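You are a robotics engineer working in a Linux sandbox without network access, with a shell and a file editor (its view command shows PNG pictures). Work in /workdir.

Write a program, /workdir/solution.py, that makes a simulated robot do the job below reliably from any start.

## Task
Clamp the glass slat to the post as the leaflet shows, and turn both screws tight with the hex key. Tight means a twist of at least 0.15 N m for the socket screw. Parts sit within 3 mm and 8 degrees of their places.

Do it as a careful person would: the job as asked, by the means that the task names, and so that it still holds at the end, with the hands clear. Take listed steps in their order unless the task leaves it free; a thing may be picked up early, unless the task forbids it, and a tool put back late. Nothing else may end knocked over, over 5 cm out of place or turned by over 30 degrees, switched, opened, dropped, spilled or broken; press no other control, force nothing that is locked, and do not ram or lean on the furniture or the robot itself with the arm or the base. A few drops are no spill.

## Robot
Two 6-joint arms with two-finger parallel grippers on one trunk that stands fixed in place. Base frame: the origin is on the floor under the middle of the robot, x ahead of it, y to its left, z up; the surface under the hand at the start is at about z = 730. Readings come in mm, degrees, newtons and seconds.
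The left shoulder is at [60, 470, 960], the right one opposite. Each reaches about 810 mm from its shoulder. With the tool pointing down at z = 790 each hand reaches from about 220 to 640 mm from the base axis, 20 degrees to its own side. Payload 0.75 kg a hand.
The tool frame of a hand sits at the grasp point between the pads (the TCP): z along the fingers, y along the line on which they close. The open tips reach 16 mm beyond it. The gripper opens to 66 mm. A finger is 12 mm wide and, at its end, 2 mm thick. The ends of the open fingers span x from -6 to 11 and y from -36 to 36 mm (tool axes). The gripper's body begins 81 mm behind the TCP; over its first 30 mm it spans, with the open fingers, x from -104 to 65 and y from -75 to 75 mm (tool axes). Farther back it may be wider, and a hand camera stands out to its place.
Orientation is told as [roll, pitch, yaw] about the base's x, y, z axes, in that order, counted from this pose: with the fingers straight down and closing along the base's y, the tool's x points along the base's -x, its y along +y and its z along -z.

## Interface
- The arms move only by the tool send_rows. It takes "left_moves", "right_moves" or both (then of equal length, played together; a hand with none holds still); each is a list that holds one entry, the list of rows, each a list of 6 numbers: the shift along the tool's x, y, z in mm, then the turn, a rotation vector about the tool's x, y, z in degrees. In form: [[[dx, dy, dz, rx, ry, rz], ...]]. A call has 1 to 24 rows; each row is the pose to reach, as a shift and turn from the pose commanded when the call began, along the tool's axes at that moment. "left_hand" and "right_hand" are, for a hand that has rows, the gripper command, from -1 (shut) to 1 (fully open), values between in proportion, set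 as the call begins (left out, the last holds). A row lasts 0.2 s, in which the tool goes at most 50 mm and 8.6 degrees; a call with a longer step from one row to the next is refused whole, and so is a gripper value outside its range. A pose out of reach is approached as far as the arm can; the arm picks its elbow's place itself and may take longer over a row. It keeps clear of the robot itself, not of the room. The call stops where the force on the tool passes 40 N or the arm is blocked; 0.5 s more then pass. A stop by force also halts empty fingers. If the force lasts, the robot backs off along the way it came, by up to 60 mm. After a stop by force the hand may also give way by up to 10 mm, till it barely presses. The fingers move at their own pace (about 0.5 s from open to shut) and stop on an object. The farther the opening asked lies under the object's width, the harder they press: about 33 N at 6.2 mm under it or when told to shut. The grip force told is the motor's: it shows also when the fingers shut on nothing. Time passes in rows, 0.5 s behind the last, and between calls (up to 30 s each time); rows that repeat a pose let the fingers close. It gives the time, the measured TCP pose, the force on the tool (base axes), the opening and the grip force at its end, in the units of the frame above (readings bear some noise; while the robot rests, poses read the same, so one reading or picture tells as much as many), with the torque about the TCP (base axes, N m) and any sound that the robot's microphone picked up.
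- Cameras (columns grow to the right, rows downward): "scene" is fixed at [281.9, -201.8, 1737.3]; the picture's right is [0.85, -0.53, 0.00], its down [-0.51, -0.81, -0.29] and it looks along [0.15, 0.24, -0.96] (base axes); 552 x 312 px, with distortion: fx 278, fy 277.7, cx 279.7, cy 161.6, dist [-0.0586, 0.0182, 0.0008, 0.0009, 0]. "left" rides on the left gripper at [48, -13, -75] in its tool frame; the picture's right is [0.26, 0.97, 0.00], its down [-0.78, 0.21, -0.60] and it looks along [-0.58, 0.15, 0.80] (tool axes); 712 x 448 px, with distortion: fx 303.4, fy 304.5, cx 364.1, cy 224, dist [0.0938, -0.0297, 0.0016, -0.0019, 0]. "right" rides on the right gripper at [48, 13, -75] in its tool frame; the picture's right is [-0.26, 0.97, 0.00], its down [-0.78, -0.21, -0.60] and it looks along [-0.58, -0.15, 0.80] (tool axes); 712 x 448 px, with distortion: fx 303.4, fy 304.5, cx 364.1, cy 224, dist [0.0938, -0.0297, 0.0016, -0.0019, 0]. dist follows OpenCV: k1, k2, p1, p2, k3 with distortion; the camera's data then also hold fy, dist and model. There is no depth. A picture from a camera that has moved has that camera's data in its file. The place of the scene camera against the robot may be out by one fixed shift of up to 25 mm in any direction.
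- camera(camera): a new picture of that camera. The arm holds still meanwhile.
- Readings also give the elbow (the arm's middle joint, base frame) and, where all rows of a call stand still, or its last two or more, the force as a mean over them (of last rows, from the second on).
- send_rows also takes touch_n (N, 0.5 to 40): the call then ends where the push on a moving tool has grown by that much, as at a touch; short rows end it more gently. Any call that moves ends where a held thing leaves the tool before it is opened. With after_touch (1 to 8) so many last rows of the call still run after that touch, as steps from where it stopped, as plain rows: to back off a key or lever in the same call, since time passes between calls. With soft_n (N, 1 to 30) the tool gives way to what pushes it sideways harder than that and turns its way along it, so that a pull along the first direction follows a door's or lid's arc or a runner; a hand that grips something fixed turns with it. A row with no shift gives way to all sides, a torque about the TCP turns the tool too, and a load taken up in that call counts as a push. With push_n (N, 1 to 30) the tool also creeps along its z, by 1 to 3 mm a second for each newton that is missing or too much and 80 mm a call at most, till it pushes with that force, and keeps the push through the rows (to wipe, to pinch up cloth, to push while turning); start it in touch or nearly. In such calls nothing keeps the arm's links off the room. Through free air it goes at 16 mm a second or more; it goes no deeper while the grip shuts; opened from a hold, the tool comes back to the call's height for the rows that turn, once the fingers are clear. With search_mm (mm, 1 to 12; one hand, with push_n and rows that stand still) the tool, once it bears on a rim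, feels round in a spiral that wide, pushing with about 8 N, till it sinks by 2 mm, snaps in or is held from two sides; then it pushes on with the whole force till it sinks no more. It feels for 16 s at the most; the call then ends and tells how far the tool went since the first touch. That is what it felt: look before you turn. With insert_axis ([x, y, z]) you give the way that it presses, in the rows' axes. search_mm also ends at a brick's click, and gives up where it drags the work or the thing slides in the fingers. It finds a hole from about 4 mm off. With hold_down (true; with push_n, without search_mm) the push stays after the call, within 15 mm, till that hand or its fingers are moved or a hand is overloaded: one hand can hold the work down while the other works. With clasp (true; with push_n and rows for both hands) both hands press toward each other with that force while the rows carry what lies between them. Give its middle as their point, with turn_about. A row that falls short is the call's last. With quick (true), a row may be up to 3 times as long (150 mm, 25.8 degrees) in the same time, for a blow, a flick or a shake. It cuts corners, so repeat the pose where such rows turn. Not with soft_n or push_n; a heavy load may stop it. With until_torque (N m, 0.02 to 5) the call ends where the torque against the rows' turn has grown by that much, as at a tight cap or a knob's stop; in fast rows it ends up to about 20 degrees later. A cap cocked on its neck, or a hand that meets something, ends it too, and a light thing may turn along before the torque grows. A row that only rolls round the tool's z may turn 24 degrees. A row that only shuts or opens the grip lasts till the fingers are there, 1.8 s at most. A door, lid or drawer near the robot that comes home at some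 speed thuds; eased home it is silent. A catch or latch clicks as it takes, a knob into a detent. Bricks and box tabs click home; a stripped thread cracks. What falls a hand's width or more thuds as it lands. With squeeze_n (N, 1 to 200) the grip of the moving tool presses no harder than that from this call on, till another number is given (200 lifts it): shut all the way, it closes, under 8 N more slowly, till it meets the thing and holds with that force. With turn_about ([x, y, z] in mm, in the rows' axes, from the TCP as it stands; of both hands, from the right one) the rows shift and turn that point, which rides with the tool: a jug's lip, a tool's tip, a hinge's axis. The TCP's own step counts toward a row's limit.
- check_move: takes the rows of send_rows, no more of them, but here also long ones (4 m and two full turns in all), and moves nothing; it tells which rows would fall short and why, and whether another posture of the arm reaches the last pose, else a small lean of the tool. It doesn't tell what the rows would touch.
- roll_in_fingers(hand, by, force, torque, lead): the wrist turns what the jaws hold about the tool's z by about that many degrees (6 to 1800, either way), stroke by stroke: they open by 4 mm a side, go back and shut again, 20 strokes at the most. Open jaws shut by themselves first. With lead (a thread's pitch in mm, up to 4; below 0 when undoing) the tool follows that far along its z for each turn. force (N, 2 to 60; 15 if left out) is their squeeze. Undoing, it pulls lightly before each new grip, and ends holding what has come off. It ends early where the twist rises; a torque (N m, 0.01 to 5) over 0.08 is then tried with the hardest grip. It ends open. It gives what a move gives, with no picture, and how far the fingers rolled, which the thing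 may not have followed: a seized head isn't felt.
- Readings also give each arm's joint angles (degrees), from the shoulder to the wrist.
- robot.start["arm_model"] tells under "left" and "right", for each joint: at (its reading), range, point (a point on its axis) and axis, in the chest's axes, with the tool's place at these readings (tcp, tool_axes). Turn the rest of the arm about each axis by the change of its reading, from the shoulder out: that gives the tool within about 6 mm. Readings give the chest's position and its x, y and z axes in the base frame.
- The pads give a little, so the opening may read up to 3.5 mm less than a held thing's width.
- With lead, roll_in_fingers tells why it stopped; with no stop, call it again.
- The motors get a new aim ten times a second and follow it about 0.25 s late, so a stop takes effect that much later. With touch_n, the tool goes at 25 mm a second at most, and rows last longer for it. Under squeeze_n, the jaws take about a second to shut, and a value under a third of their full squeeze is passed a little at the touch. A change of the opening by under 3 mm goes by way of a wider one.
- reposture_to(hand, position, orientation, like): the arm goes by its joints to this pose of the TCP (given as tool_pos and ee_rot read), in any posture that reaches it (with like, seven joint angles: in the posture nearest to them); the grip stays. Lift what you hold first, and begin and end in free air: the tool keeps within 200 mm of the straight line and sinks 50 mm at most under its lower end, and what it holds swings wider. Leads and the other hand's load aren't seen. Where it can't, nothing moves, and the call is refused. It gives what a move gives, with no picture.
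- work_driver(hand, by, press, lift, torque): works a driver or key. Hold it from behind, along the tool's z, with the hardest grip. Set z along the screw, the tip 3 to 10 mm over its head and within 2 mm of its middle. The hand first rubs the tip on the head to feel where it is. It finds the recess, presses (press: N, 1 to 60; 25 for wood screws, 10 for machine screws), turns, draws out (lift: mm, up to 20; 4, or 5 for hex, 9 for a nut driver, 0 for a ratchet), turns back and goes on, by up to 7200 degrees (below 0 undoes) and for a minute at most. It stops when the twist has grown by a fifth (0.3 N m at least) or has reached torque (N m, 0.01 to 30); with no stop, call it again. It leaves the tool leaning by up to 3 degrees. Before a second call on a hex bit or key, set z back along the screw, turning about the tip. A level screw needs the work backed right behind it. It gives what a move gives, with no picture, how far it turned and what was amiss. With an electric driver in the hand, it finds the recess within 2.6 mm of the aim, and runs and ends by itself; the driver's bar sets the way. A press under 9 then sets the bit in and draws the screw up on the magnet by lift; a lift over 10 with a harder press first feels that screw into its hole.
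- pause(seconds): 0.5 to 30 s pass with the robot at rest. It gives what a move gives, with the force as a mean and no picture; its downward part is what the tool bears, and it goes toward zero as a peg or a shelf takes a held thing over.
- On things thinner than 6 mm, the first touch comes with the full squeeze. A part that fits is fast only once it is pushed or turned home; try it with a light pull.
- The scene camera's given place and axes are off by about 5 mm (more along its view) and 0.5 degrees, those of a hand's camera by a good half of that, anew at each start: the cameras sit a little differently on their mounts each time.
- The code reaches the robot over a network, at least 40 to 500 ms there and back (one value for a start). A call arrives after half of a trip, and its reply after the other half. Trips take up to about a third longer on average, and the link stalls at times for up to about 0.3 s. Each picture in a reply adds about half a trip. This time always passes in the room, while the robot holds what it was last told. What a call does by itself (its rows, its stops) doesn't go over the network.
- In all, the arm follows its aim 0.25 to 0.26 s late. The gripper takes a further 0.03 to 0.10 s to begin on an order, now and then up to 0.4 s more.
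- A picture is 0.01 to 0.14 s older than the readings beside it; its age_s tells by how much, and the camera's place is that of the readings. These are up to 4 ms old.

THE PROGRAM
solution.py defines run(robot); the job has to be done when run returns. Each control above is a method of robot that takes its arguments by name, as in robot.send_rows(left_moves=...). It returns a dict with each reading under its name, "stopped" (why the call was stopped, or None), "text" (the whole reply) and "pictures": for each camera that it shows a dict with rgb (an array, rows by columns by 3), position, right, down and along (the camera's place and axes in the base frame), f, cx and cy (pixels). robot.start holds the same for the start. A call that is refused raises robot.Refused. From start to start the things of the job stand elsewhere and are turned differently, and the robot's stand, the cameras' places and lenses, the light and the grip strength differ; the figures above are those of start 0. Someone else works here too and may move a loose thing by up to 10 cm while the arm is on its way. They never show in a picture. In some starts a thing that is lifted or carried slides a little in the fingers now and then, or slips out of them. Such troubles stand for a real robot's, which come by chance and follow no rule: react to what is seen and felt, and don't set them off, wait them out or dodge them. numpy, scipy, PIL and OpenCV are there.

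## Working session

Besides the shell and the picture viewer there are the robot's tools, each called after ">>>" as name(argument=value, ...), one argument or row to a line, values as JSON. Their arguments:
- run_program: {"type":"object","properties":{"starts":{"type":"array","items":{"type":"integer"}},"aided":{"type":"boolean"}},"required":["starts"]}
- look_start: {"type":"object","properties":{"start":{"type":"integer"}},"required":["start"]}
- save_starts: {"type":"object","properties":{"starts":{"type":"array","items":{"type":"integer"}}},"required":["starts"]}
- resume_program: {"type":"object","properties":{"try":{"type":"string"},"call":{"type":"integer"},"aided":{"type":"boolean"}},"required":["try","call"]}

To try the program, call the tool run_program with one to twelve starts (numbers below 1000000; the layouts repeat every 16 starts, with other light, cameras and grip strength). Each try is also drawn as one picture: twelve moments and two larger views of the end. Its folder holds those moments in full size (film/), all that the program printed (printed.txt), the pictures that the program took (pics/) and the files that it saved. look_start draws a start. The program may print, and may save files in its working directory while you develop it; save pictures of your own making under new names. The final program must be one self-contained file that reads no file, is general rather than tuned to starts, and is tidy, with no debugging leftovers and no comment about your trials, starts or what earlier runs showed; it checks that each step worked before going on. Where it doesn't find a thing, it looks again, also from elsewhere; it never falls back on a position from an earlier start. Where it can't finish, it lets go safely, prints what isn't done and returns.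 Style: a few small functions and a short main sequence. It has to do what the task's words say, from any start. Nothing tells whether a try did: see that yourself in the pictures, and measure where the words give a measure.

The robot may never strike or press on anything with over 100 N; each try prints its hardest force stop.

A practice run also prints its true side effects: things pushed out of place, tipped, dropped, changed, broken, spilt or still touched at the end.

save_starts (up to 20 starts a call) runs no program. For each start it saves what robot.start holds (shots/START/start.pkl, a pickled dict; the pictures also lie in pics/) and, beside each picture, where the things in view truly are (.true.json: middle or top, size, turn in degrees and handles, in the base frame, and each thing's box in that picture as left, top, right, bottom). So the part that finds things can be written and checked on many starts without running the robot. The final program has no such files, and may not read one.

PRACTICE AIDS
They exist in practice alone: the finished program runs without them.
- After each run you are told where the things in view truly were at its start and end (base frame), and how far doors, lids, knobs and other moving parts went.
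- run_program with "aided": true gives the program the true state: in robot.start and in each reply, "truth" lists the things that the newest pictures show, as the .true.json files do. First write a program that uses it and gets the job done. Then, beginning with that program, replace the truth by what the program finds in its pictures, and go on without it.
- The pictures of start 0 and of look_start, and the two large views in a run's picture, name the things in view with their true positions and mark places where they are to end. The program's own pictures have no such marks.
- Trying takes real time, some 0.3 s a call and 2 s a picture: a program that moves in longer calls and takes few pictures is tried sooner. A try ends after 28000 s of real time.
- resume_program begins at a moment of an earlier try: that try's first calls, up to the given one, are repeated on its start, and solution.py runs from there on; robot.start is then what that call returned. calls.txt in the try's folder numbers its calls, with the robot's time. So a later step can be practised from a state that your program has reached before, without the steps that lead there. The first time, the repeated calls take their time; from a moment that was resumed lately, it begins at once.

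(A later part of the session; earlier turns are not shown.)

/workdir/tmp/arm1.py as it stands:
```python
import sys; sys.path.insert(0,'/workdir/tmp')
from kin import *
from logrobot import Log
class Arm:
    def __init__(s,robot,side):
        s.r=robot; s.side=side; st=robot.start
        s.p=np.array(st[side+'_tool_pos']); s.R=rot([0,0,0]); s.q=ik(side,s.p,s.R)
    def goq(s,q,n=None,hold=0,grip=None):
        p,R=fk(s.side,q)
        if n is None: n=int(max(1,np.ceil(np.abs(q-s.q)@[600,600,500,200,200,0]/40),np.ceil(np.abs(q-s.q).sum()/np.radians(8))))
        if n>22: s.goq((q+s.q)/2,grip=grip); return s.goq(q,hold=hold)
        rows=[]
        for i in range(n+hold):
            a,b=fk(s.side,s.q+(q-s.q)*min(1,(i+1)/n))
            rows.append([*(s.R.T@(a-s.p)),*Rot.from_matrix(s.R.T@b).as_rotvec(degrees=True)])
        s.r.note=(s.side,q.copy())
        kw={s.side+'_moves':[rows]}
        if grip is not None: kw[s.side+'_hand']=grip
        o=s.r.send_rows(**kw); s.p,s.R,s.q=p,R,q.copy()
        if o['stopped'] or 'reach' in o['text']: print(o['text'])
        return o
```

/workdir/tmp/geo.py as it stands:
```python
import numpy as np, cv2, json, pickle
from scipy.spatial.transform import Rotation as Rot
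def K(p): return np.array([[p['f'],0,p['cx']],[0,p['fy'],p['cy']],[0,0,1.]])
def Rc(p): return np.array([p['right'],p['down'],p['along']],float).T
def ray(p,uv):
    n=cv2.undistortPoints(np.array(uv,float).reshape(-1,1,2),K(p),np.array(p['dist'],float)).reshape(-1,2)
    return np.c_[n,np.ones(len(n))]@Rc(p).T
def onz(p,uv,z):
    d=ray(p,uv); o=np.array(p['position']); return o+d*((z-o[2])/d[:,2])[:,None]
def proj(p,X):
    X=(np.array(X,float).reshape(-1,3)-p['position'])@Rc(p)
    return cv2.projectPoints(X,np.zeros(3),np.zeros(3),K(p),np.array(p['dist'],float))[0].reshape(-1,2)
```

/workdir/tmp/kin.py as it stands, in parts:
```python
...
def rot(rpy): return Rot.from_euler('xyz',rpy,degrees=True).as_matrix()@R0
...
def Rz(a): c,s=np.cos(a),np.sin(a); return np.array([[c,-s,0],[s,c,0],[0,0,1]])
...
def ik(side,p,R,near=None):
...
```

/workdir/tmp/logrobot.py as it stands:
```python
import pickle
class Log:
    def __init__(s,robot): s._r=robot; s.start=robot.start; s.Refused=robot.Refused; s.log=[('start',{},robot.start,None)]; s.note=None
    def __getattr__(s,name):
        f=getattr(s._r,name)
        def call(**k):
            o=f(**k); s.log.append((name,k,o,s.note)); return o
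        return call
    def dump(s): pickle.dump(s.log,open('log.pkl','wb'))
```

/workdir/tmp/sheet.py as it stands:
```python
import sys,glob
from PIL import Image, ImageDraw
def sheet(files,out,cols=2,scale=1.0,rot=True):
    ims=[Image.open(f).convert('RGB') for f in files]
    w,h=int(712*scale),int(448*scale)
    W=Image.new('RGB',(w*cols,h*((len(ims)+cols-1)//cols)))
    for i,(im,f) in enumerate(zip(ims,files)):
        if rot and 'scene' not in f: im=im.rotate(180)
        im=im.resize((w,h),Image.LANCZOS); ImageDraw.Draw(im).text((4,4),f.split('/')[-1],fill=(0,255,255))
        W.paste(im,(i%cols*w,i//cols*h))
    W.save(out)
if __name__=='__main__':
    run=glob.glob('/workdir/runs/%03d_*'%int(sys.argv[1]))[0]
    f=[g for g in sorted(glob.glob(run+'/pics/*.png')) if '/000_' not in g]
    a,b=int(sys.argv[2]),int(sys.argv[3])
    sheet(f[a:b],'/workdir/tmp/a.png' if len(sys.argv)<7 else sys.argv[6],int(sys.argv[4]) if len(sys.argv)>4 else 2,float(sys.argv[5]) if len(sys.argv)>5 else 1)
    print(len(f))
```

```bash
cd /workdir/tmp; cat > an2.py <<'EOF'
from kin import *
import pickle,sys
np.set_printoptions(linewidth=220,suppress=True,precision=2)
for st in (0,1,15):
  log=pickle.load(open(f'../runs/008_start{st}/log.pkl','rb'))
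  Q=[];Cm=[]
  for i,(name,k,o,note) in enumerate(log[3:]):
    if name!='send_rows': continue
    s=note[0]; Q.append(ik(s,o[s+'_tool_pos'],rot(o[s+'_ee_rot']))); Cm.append(note[1])
  Q=np.degrees(Q);Cm=np.degrees(Cm); print('start',st,len(Q),Q[0])
  for b,j in enumerate((0,4,2,1,3)):
    q=Q[b*26+1:b*26+26]; c=Cm[b*26+1:b*26+26]
    print(' joint',j,'others range',np.ptp(q,axis=0))
    if st==0: print('   cmd',c[:,j]-q[0,j])
    print('   q  ',q[:,j]-q[0,j])
EOF
python3 an2.py
```

```text
start 0 130 [47.24 44.57 59.25 -4.94 68.15 28.69]
 joint 0 others range [0.59 0.13 1.09 0.31 1.06 0.55]
   cmd [ 0.03  0.09  0.15  0.21  0.27  0.33  0.39  0.45  0.51  0.57  0.63  0.69  0.75  0.81  0.72  0.63  0.54  0.45  0.36  0.27  0.18  0.09 -0.   -0.09 -0.18]
   q   [0.   0.01 0.02 0.1  0.28 0.31 0.32 0.47 0.48 0.51 0.56 0.58 0.57 0.58 0.59 0.59 0.59 0.56 0.53 0.44 0.37 0.32 0.25 0.15 0.12]
 joint 4 others range [0.11 0.13 0.7  0.31 1.71 0.25]
   cmd [-0.75 -0.63 -0.51 -0.39 -0.27 -0.15 -0.03  0.09  0.21  0.33  0.45  0.57  0.69  0.81  0.63  0.45  0.27  0.09 -0.09 -0.27 -0.45 -0.63 -0.81 -0.99 -1.17]
   q   [ 0.    0.06  0.07 -0.03 -0.   -0.02  0.05  0.05  0.07  0.98  0.88  0.89  0.87  0.85  0.85  0.85  0.96  0.95  1.02  0.95  0.42  0.26  0.28  0.23 -0.68]
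 joint 2 others range [0.08 0.17 1.72 0.31 0.79 0.43]
   cmd [-0.18 -0.06  0.06  0.18  0.3   0.42  0.54  0.66  0.78  0.9   1.02  1.14  1.26  1.38  1.2   1.02  0.84  0.66  0.48  0.3   0.12 -0.06 -0.24 -0.42 -0.6 ]
   q   [0.   0.09 0.49 0.62 0.9  0.9  1.02 1.02 1.19 1.65 1.72 1.71 1.71 1.7  1.72 1.65 1.29 1.21 1.13 1.19 0.73 0.73 0.61 0.07 0.09]
 joint 1 others range [0.11 2.38 0.5  0.39 0.62 0.36]
   cmd [-0.55  0.45  0.65  0.85  1.05  1.25  1.45  1.65  1.85  2.05  2.25  2.45  2.65  2.85  0.75  0.45  0.15 -0.15 -0.45 -0.75 -1.05 -1.35 -1.65 -1.95 -2.25]
   q   [ 0.   -0.01  0.06  0.16  0.22  0.41  0.65  0.87  0.92  1.27  1.35  1.54  1.6   2.    2.06  2.03  1.9   1.49  1.39  1.25  0.8   0.44  0.38 -0.32 -0.27]
 joint 3 others range [0.08 0.2  0.51 1.66 0.49 0.38]
   cmd [-0.03  0.09  0.21  0.33  0.45  0.57  0.69  0.81  0.93  1.05  1.17  1.29  1.41  1.53  1.35  1.17  0.99  0.81  0.63  0.45  0.27  0.09 -0.09 -0.27 -0.45]
   q   [ 0.   -0.05  0.34  0.3   0.24  0.34  0.68  0.62  0.98  0.98  0.98  1.3   1.3   1.3   1.36  1.3   1.36  0.84  0.84  0.84  0.33  0.33  0.34 -0.3  -0.28]
start 1 130 [43.68 36.61 74.11 -4.25 61.14 25.67]
 joint 0 others range [0.83 0.16 0.43 0.15 0.64 0.49]
   q   [ 0.    0.04  0.05  0.08  0.09  0.11  0.12  0.15  0.29  0.33  0.34  0.5   0.53  0.72  0.73  0.73  0.68  0.55  0.47  0.37  0.27  0.22  0.07 -0.09 -0.09]
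 joint 4 others range [0.11 0.15 0.82 0.27 1.26 0.33]
   q   [ 0.   -0.16 -0.1  -0.18 -0.18  0.19  0.1   0.09  0.62  0.73  0.73  0.73  0.79  0.79  0.78  0.97  0.9   1.03  1.08  0.52  0.64  0.09  0.06 -0.04 -0.  ]
 joint 2 others range [0.12 0.14 2.17 0.27 0.71 0.23]
   q   [ 0.    0.09 -0.03  0.14  0.13  0.22  0.6   0.59  0.76  0.91  0.88  0.96  1.26  1.54  1.6   1.49  0.9   0.83  0.46  0.42  0.21  0.11 -0.12 -0.25 -0.57]
 joint 1 others range [0.15 2.33 0.74 0.35 0.91 0.25]
   q   [ 0.   -0.01 -0.    0.42  0.5   0.75  0.85  1.16  1.24  1.5   1.9   2.02  2.13  2.32  2.33  2.3   2.27  1.88  1.41  1.02  0.89  0.82  0.21  0.07  0.  ]
 joint 3 others range [0.11 0.16 0.31 1.63 0.38 0.55]
   q   [ 0.   -0.05 -0.07 -0.07  0.45  0.38  0.38  0.83  0.92  0.94  0.89  0.89  1.27  1.27  1.38  1.39  1.39  0.94  0.85  0.84  0.35  0.36  0.36 -0.24 -0.18]
start 15 130 [33.8  25.34 93.17 -3.06 51.82 15.7 ]
 joint 0 others range [0.8  0.15 0.49 0.19 0.82 0.41]
   q   [ 0.   -0.    0.01  0.02  0.09  0.19  0.21  0.31  0.39  0.4   0.43  0.46  0.68  0.72  0.75  0.75  0.71  0.54  0.52  0.39  0.34  0.22  0.14  0.1  -0.05]
 joint 4 others range [0.12 0.16 0.32 0.52 1.52 0.39]
   q   [ 0.    0.01 -0.11 -0.11  0.42  0.41  0.45  0.45  1.03  0.88  0.88  0.87  1.38  1.26  1.27  1.41  1.23  1.14  1.03  1.05  0.64  0.64  0.35  0.23  0.27]
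 joint 2 others range [0.17 0.1  1.55 0.39 0.48 0.4 ]
   q   [ 0.   -0.07 -0.07 -0.03  0.03  0.19  0.17  0.59  0.85  0.87  0.88  0.98  1.04  1.07  1.07  1.05  1.02  0.61  0.46  0.38  0.44  0.06 -0.24 -0.39 -0.48]
 joint 1 others range [0.23 2.91 0.57 0.57 0.59 0.55]
   q   [ 0.    0.46  0.51  0.65  0.74  1.2   1.38  1.48  1.74  1.77  1.98  2.13  2.52  2.71  2.73  2.54  2.27  1.96  1.6   1.43  1.21  1.02  0.3   0.25 -0.18]
 joint 3 others range [0.21 0.17 0.62 1.91 0.58 0.58]
   q   [ 0.   -0.12 -0.14 -0.01 -0.05  0.64  0.64  0.78  0.78  0.78  0.79  0.68  1.56  1.57  1.16  1.15  1.15  0.78  0.59  0.46  0.47  0.09  0.03  0.04 -0.34]
```

```bash
cd /workdir
cat > solution.py <<'EOF'
import sys; sys.path.insert(0,'/workdir/tmp')
from arm1 import *
def run(robot):
    robot=Log(robot)
    J=np.array([t['centre'] for t in robot.start['truth'] if t['name']=='clamping jig'][0])
    for side,sg in (('right',-1),('left',1)):
        A=Arm(robot,side)
        A.goq(ik(side,[J[0]-60,J[1]+sg*340,900],Rz(sg*0.2)@rot([0,10,0])))
        for w in (66,54,44,30,18,13,8,0):
            A.goq(A.q,n=3,grip=w/33-1); robot.camera(camera=side)
    robot.dump()
EOF
```

```text
(no output)
```

>>> run_program(
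  starts=[1,2,7,10],
  aided=true,
)

```text
start 1: the program ran to its end; ended at 45 s after 34 calls; force stops 0; side effects: none; picture: runs/009_start1/film.png
truly, at the start (base frame, mm): clamp post middle [352.0, -40.0, 762.0], turned -90.0 degrees; glass slat middle [408.0, 175.0, 758.0], turned 0.0 degrees; safety pin middle [267.0, -338.0, 754.0], turned 43.0 degrees; rubber pad middle [338.0, 275.0, 753.0], turned -90.0 degrees; clamp cover middle [504.0, 357.0, 751.0], turned 106.0 degrees; safety pin middle [404.0, -254.0, 754.0], turned 76.0 degrees; rubber pad middle [408.0, 275.0, 753.0], turned -90.0 degrees; clamp cover middle [615.0, 308.0, 751.0], turned 69.0 degrees; socket screw middle [423.0, -225.0, 759.0], turned -92.0 degrees; socket screw middle [313.0, -332.0, 759.0], turned -79.0 degrees; hex key middle [523.0, -290.0, 796.0], turned -90.0 degrees; cream job board middle [463.0, -40.0, 758.0], turned -90.0 degrees; clamping jig middle [533.0, -40.0, 759.0], turned -90.0 degrees
truly, at the end (base frame, mm): clamp post middle [352.0, -40.0, 762.0], turned -90.0 degrees; glass slat middle [408.0, 175.0, 758.0], turned 0.0 degrees; safety pin middle [267.0, -338.0, 754.0], turned 43.0 degrees; rubber pad middle [338.0, 275.0, 753.0], turned -90.0 degrees; clamp cover middle [504.0, 357.0, 751.0], turned 106.0 degrees; safety pin middle [404.0, -254.0, 754.0], turned 76.0 degrees; rubber pad middle [408.0, 275.0, 753.0], turned -90.0 degrees; clamp cover middle [615.0, 308.0, 751.0], turned 69.0 degrees; socket screw middle [423.0, -225.0, 759.0], turned -92.0 degrees; socket screw middle [313.0, -332.0, 759.0], turned -79.0 degrees; hex key middle [523.0, -290.0, 796.0], turned -90.0 degrees; cloth middle [552.0,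 -611.0, 741.0]; cream job board middle [463.0, -40.0, 758.0], turned -90.0 degrees; clamping jig middle [533.0, -40.0, 759.0], turned -90.0 degrees

start 2: the program ran to its end; ended at 34 s after 34 calls; force stops 0; side effects: none; picture: runs/009_start2/film.png
truly, at the start (base frame, mm): clamp post middle [335.0, -53.0, 762.0], turned 103.0 degrees; glass slat middle [408.0, 175.0, 758.0], turned 0.0 degrees; safety pin middle [422.0, -233.0, 754.0], turned -80.0 degrees; rubber pad middle [338.0, 275.0, 753.0], turned -90.0 degrees; clamp cover middle [506.0, 292.0, 751.0], turned -131.0 degrees; safety pin middle [368.0, -375.0, 754.0], turned -53.0 degrees; rubber pad middle [408.0, 275.0, 753.0], turned -90.0 degrees; clamp cover middle [625.0, 215.0, 751.0], turned 171.0 degrees; socket screw middle [465.0, -270.0, 759.0], turned 153.0 degrees; socket screw middle [293.0, -419.0, 759.0], turned 77.0 degrees; cream job board middle [463.0, -40.0, 758.0], turned -90.0 degrees; hex key middle [523.0, -290.0, 796.0], turned -90.0 degrees; clamping jig middle [533.0, -40.0, 759.0], turned -90.0 degrees
truly, at the end (base frame, mm): clamp post middle [335.0, -53.0, 762.0], turned 103.0 degrees; glass slat middle [408.0, 175.0, 758.0], turned 0.0 degrees; rubber pad middle [338.0, 275.0, 753.0], turned -90.0 degrees; clamp cover middle [506.0, 292.0, 751.0], turned -131.0 degrees; rubber pad middle [408.0, 275.0, 753.0], turned -90.0 degrees; clamp cover middle [625.0, 215.0, 751.0], turned 171.0 degrees; socket screw middle [465.0, -270.0, 759.0], turned 153.0 degrees; hex key middle [523.0, -290.0, 796.0], turned -90.0 degrees; cloth middle [552.0, -611.0, 741.0]; cream job board middle [463.0, -40.0, 758.0], turned -90.0 degrees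; clamping jig middle [533.0, -40.0, 759.0], turned -90.0 degrees; leaflet middle [781.0, 14.0, 863.0], turned -89.0 degrees

start 7: the program ran to its end; ended at 30 s after 34 calls; force stops 0; side effects: none; picture: runs/009_start7/film.png
truly, at the start (base frame, mm): clamp post middle [352.0, -40.0, 762.0], turned -90.0 degrees; glass slat middle [408.0, 175.0, 758.0], turned 0.0 degrees; safety pin middle [385.0, -275.0, 754.0], turned 104.0 degrees; rubber pad middle [338.0, 275.0, 753.0], turned -90.0 degrees; clamp cover middle [632.0, 197.0, 751.0], turned 116.0 degrees; safety pin middle [281.0, -393.0, 754.0], turned 111.0 degrees; rubber pad middle [408.0, 275.0, 753.0], turned -90.0 degrees; clamp cover middle [396.0, 358.0, 751.0], turned -168.0 degrees; socket screw middle [431.0, -271.0, 759.0], turned 95.0 degrees; socket screw middle [357.0, -203.0, 759.0], turned -86.0 degrees; hex key middle [523.0, -290.0, 796.0], turned -90.0 degrees; cream job board middle [463.0, -40.0, 758.0], turned -90.0 degrees; clamping jig middle [533.0, -40.0, 759.0], turned -90.0 degrees
truly, at the end (base frame, mm): clamp post middle [352.0, -40.0, 762.0], turned -90.0 degrees; glass slat middle [408.0, 175.0, 758.0], turned 0.0 degrees; safety pin middle [385.0, -275.0, 754.0], turned 104.0 degrees; rubber pad middle [338.0, 275.0, 753.0], turned -90.0 degrees; clamp cover middle [632.0, 197.0, 751.0], turned 116.0 degrees; safety pin middle [281.0, -393.0, 754.0], turned 111.0 degrees; rubber pad middle [408.0, 275.0, 753.0], turned -90.0 degrees; clamp cover middle [396.0, 358.0, 751.0], turned -168.0 degrees; socket screw middle [431.0, -271.0, 759.0], turned 95.0 degrees; socket screw middle [357.0, -203.0, 759.0], turned -86.0 degrees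; hex key middle [523.0, -290.0, 796.0], turned -90.0 degrees; cloth middle [552.0, -611.0, 741.0]; cream job board middle [463.0, -40.0, 758.0], turned -90.0 degrees; clamping jig middle [533.0, -40.0, 759.0], turned -90.0 degrees

start 10: the program ran to its end; ended at 32 s after 34 calls; force stops 0; side effects: none; picture: runs/009_start10/film.png
truly, at the start (base frame, mm): clamp post middle [352.0, -40.0, 762.0], turned -90.0 degrees; glass slat middle [408.0, 175.0, 758.0], turned 0.0 degrees; safety pin middle [376.0, -267.0, 754.0], turned 46.0 degrees; rubber pad middle [338.0, 275.0, 753.0], turned -90.0 degrees; clamp cover middle [532.0, 372.0, 751.0], turned 39.0 degrees; safety pin middle [462.0, -207.0, 754.0], turned 1.0 degrees; rubber pad middle [408.0, 275.0, 753.0], turned -90.0 degrees; clamp cover middle [582.0, 215.0, 751.0], turned 57.0 degrees; socket screw middle [300.0, -341.0, 759.0], turned 178.0 degrees; socket screw middle [393.0, -372.0, 759.0], turned 131.0 degrees; hex key middle [523.0, -290.0, 796.0], turned -90.0 degrees; cream job board middle [463.0, -40.0, 758.0], turned -90.0 degrees; clamping jig middle [533.0, -40.0, 759.0], turned -90.0 degrees
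truly, at the end (base frame, mm): clamp post middle [352.0, -40.0, 762.0], turned -90.0 degrees; glass slat middle [408.0, 175.0, 758.0], turned 0.0 degrees; safety pin middle [376.0, -267.0, 754.0], turned 46.0 degrees; rubber pad middle [338.0, 275.0, 753.0], turned -90.0 degrees; clamp cover middle [532.0, 372.0, 751.0], turned 39.0 degrees; rubber pad middle [408.0, 275.0, 753.0], turned -90.0 degrees; clamp cover middle [582.0, 215.0, 751.0], turned 57.0 degrees; socket screw middle [300.0, -341.0, 759.0], turned 178.0 degrees; socket screw middle [393.0, -372.0, 759.0], turned 131.0 degrees; hex key middle [523.0, -290.0, 796.0], turned -90.0 degrees; cloth middle [552.0, -611.0, 741.0]; cream job board middle [463.0, -40.0, 758.0], turned -90.0 degrees; clamping jig middle [533.0, -40.0, 759.0], turned -90.0 degrees; leaflet middle [783.0, -71.0, 863.0], turned -91.0 degrees
```

```bash
cd /workdir/tmp; python3 - <<'EOF'
import pickle,numpy as np,cv2
log=pickle.load(open('../runs/009_start1/log.pkl','rb'))
ims=[]
for i,(n,k,o,note) in enumerate(log):
    if n=='camera':
        s=k['camera']; print(s,log[i-1][2][s+'_width'],log[i-1][2][s+'_grasp_force'])
        ims.append((255*(o['pictures'][s]['rgb']/255.)**0.55).astype(np.uint8))
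W=np.vstack([np.hstack([ims[0],ims[3]]),np.hstack([ims[6],ims[7]])])
cv2.imwrite('a.png',cv2.resize(W[...,::-1],None,fx=1.25,fy=1.25,interpolation=cv2.INTER_CUBIC))
EOF
```

```text
right 66.0 0.0
right 54.3 0.1
right 44.0 0.1
right 29.9 0.1
right 17.8 0.1
right 13.2 0.1
right 7.9 0.2
right 0.0 20.1
left 66.2 0.0
left 53.9 0.1
left 43.9 0.0
left 29.9 0.1
left 18.2 0.1
left 12.8 0.1
left 7.9 0.1
left 0.0 20.0
```

View /workdir/tmp/a.png

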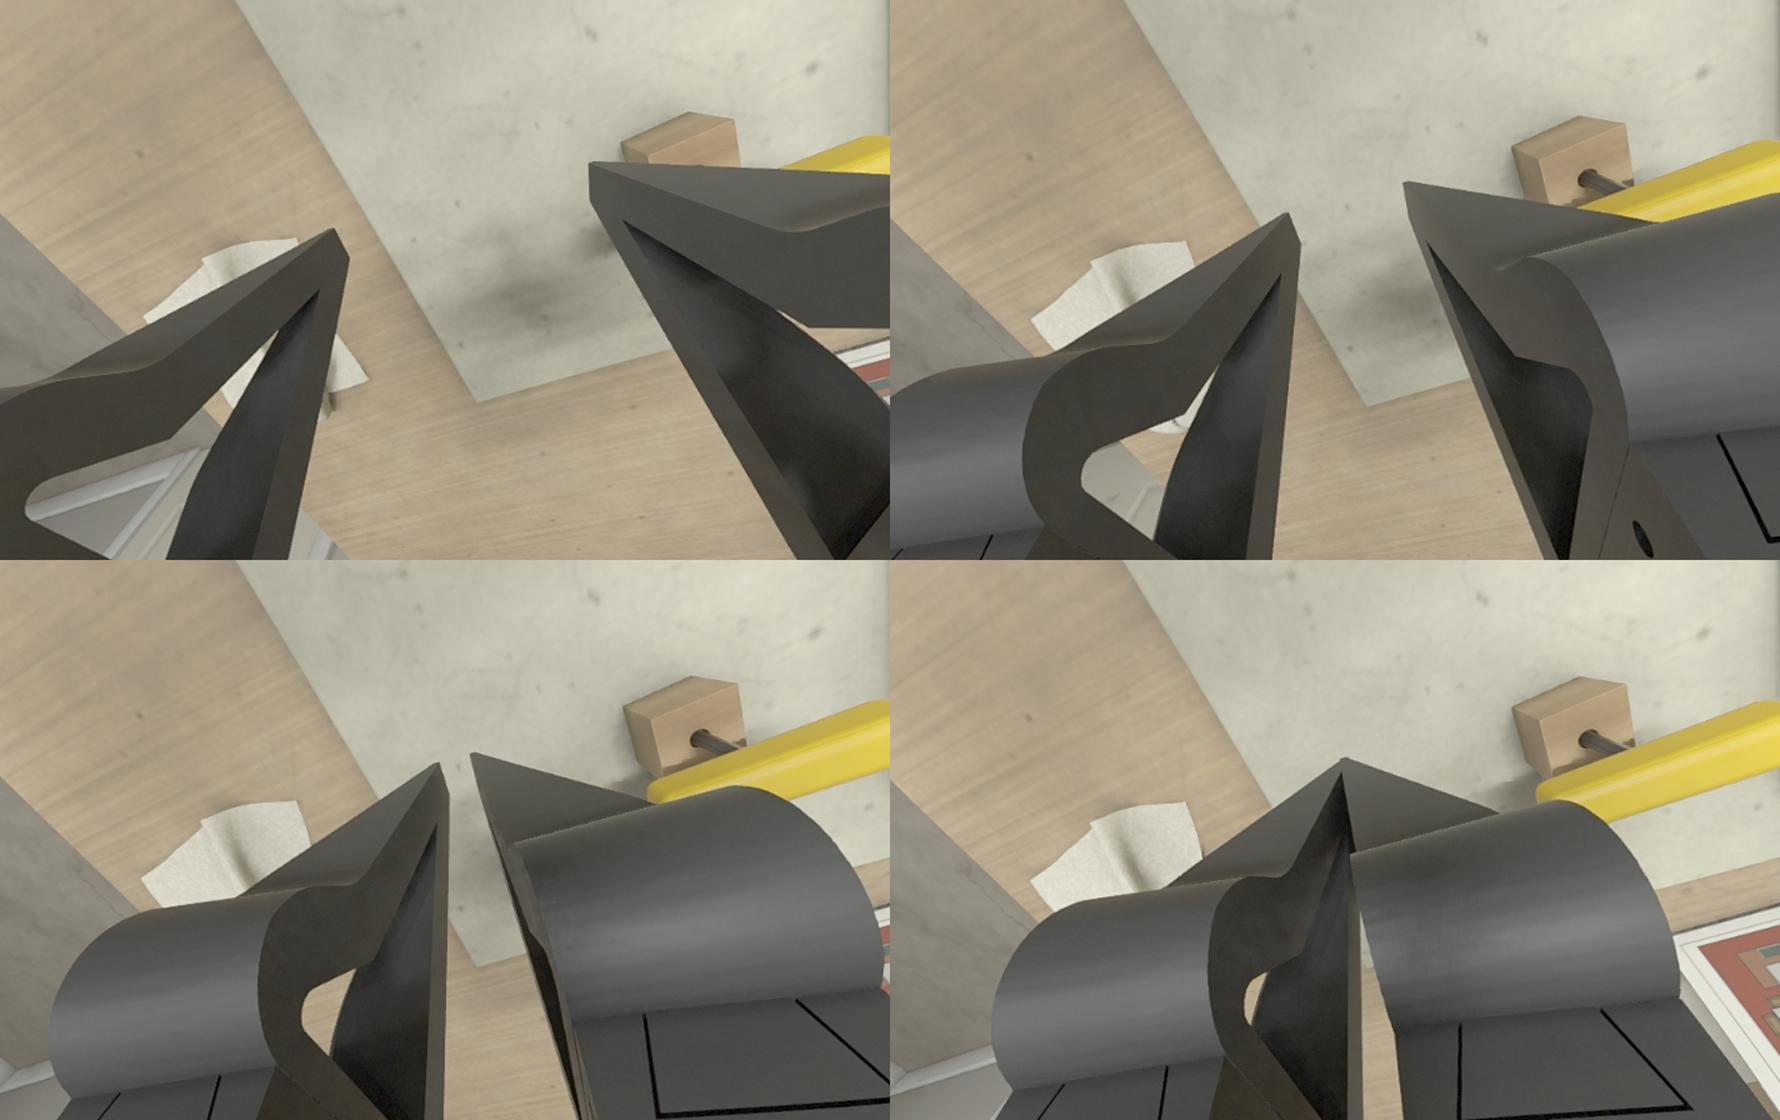

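```bash
cd /workdir/tmp; python3 - <<'EOF'
import pickle,numpy as np,cv2
from kin import *
from geo import *
np.set_printoptions(suppress=True,precision=1,linewidth=160)
log=pickle.load(open('../runs/009_start1/log.pkl','rb'))
P=[(log[i-1][2],o['pictures'][k['camera']],k['camera']) for i,(n,k,o,note) in enumerate(log) if n=='camera']
def toolcam(st,p,s):
    R=rot(st[s+'_ee_rot']); return dict(p,position=R.T@(p['position']-st[s+'_tool_pos']),right=R.T@p['right'],down=R.T@p['down'],along=R.T@p['along'])
for i in (0,3,8,12): c=toolcam(*P[i]); print(c['position'],np.round(Rc(c).T,4).tolist())
def tri(obs,sg):
    A=np.zeros((3,3));b=np.zeros(3)
    for i,uv in obs:
        c=toolcam(*P[i]); d=ray(c,[np.array(uv)/1.25-0.1])[0]; d/=np.linalg.norm(d); o=c['position']-[0,sg*P[i][0]['right_width']/2,0]
        M=np.eye(3)-np.outer(d,d); A+=M;b+=M@o
    return np.linalg.solve(A,b)
print(tri([(0,(332,229)),(3,(1287-890,213)),(6,(439,763-560))],-1))
print(tri([(0,(349,258)),(3,(1300-890,242)),(6,(449,795-560))],-1))
print(tri([(0,(590,162)),(3,(1405-890,182)),(6,(471,753-560))],1))
print(tri([(0,(589,200)),(3,(1409-890,215))],1))
print(tri([(0,(320,290)),(3,(1281-890,273)),(6,(437,823-560))],-1))
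print(tri([(0,(623,220)),(3,(1428-890,242))],1))
print(tri([(0,(172,440)),(3,(1182-890,415)),(6,(355,963-560))],-1))
print(tri([(3,(1658-890,224)),(6,(650,804-560)),(7,(1500-890,815-560))],1))
print(tri([(3,(1058-890,355)),(6,(243,895-560)),(7,(1168-890,887-560))],-1))
print(tri([(3,(1500-890,270)),(6,(514,845-560)),(7,(1350-890,853-560))],1))
print(tri([(3,(1630-890,445)),(7,(1395-890,1028-560))],1))
print(tri([(6,(882,988-560)),(7,(1679-890,997-560))],1))
ims=[]
for i in (0,1,2,5):
  for j in (0,8):
    im=(255*(P[i+j][1]['rgb']/255.)**0.55).astype(np.uint8)[110:250,220:500]
    ims.append(cv2.resize(im,None,fx=3,fy=3,interpolation=cv2.INTER_CUBIC))
cv2.imwrite('a.png',np.vstack([np.hstack(ims[i:i+2]) for i in (0,4,6)])[...,::-1])
EOF
```

```text
[ 48.7  14.  -74.3] [[-0.2571, 0.9664, -0.0003], [-0.7765, -0.2067, -0.5953], [-0.5753, -0.1528, 0.8035]]
[ 48.2  13.5 -74.2] [[-0.2562, 0.9667, -0.001], [-0.7766, -0.2065, -0.5953], [-0.5756, -0.1517, 0.8036]]
[ 48.5 -12.5 -75.2] [[0.2555, 0.9668, -0.0015], [-0.7758, 0.2041, -0.5971], [-0.577, 0.1536, 0.8022]]
[ 48.5 -12.  -75.4] [[0.255, 0.9668, -0.0017], [-0.7767, 0.2038, -0.596], [-0.5759, 0.1534, 0.803]]
[ 9.2  3.  14.5]
[-0.8  2.9 15.8]
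[ 9.4  3.6 15.2]
[-0.1  3.1 15.8]
[ 2.2  1.1 -1.9]
[ 3.   5.1 -2.9]
[  6.8  -7.5 -40.6]
[ 20.8  25.1 -37.5]
[ 22.2 -15.2 -40.2]
[ 22.6   8.6 -41.8]
[ 20.2  10.4 -59.7]
[ 25.2  26.2 -62.3]
```

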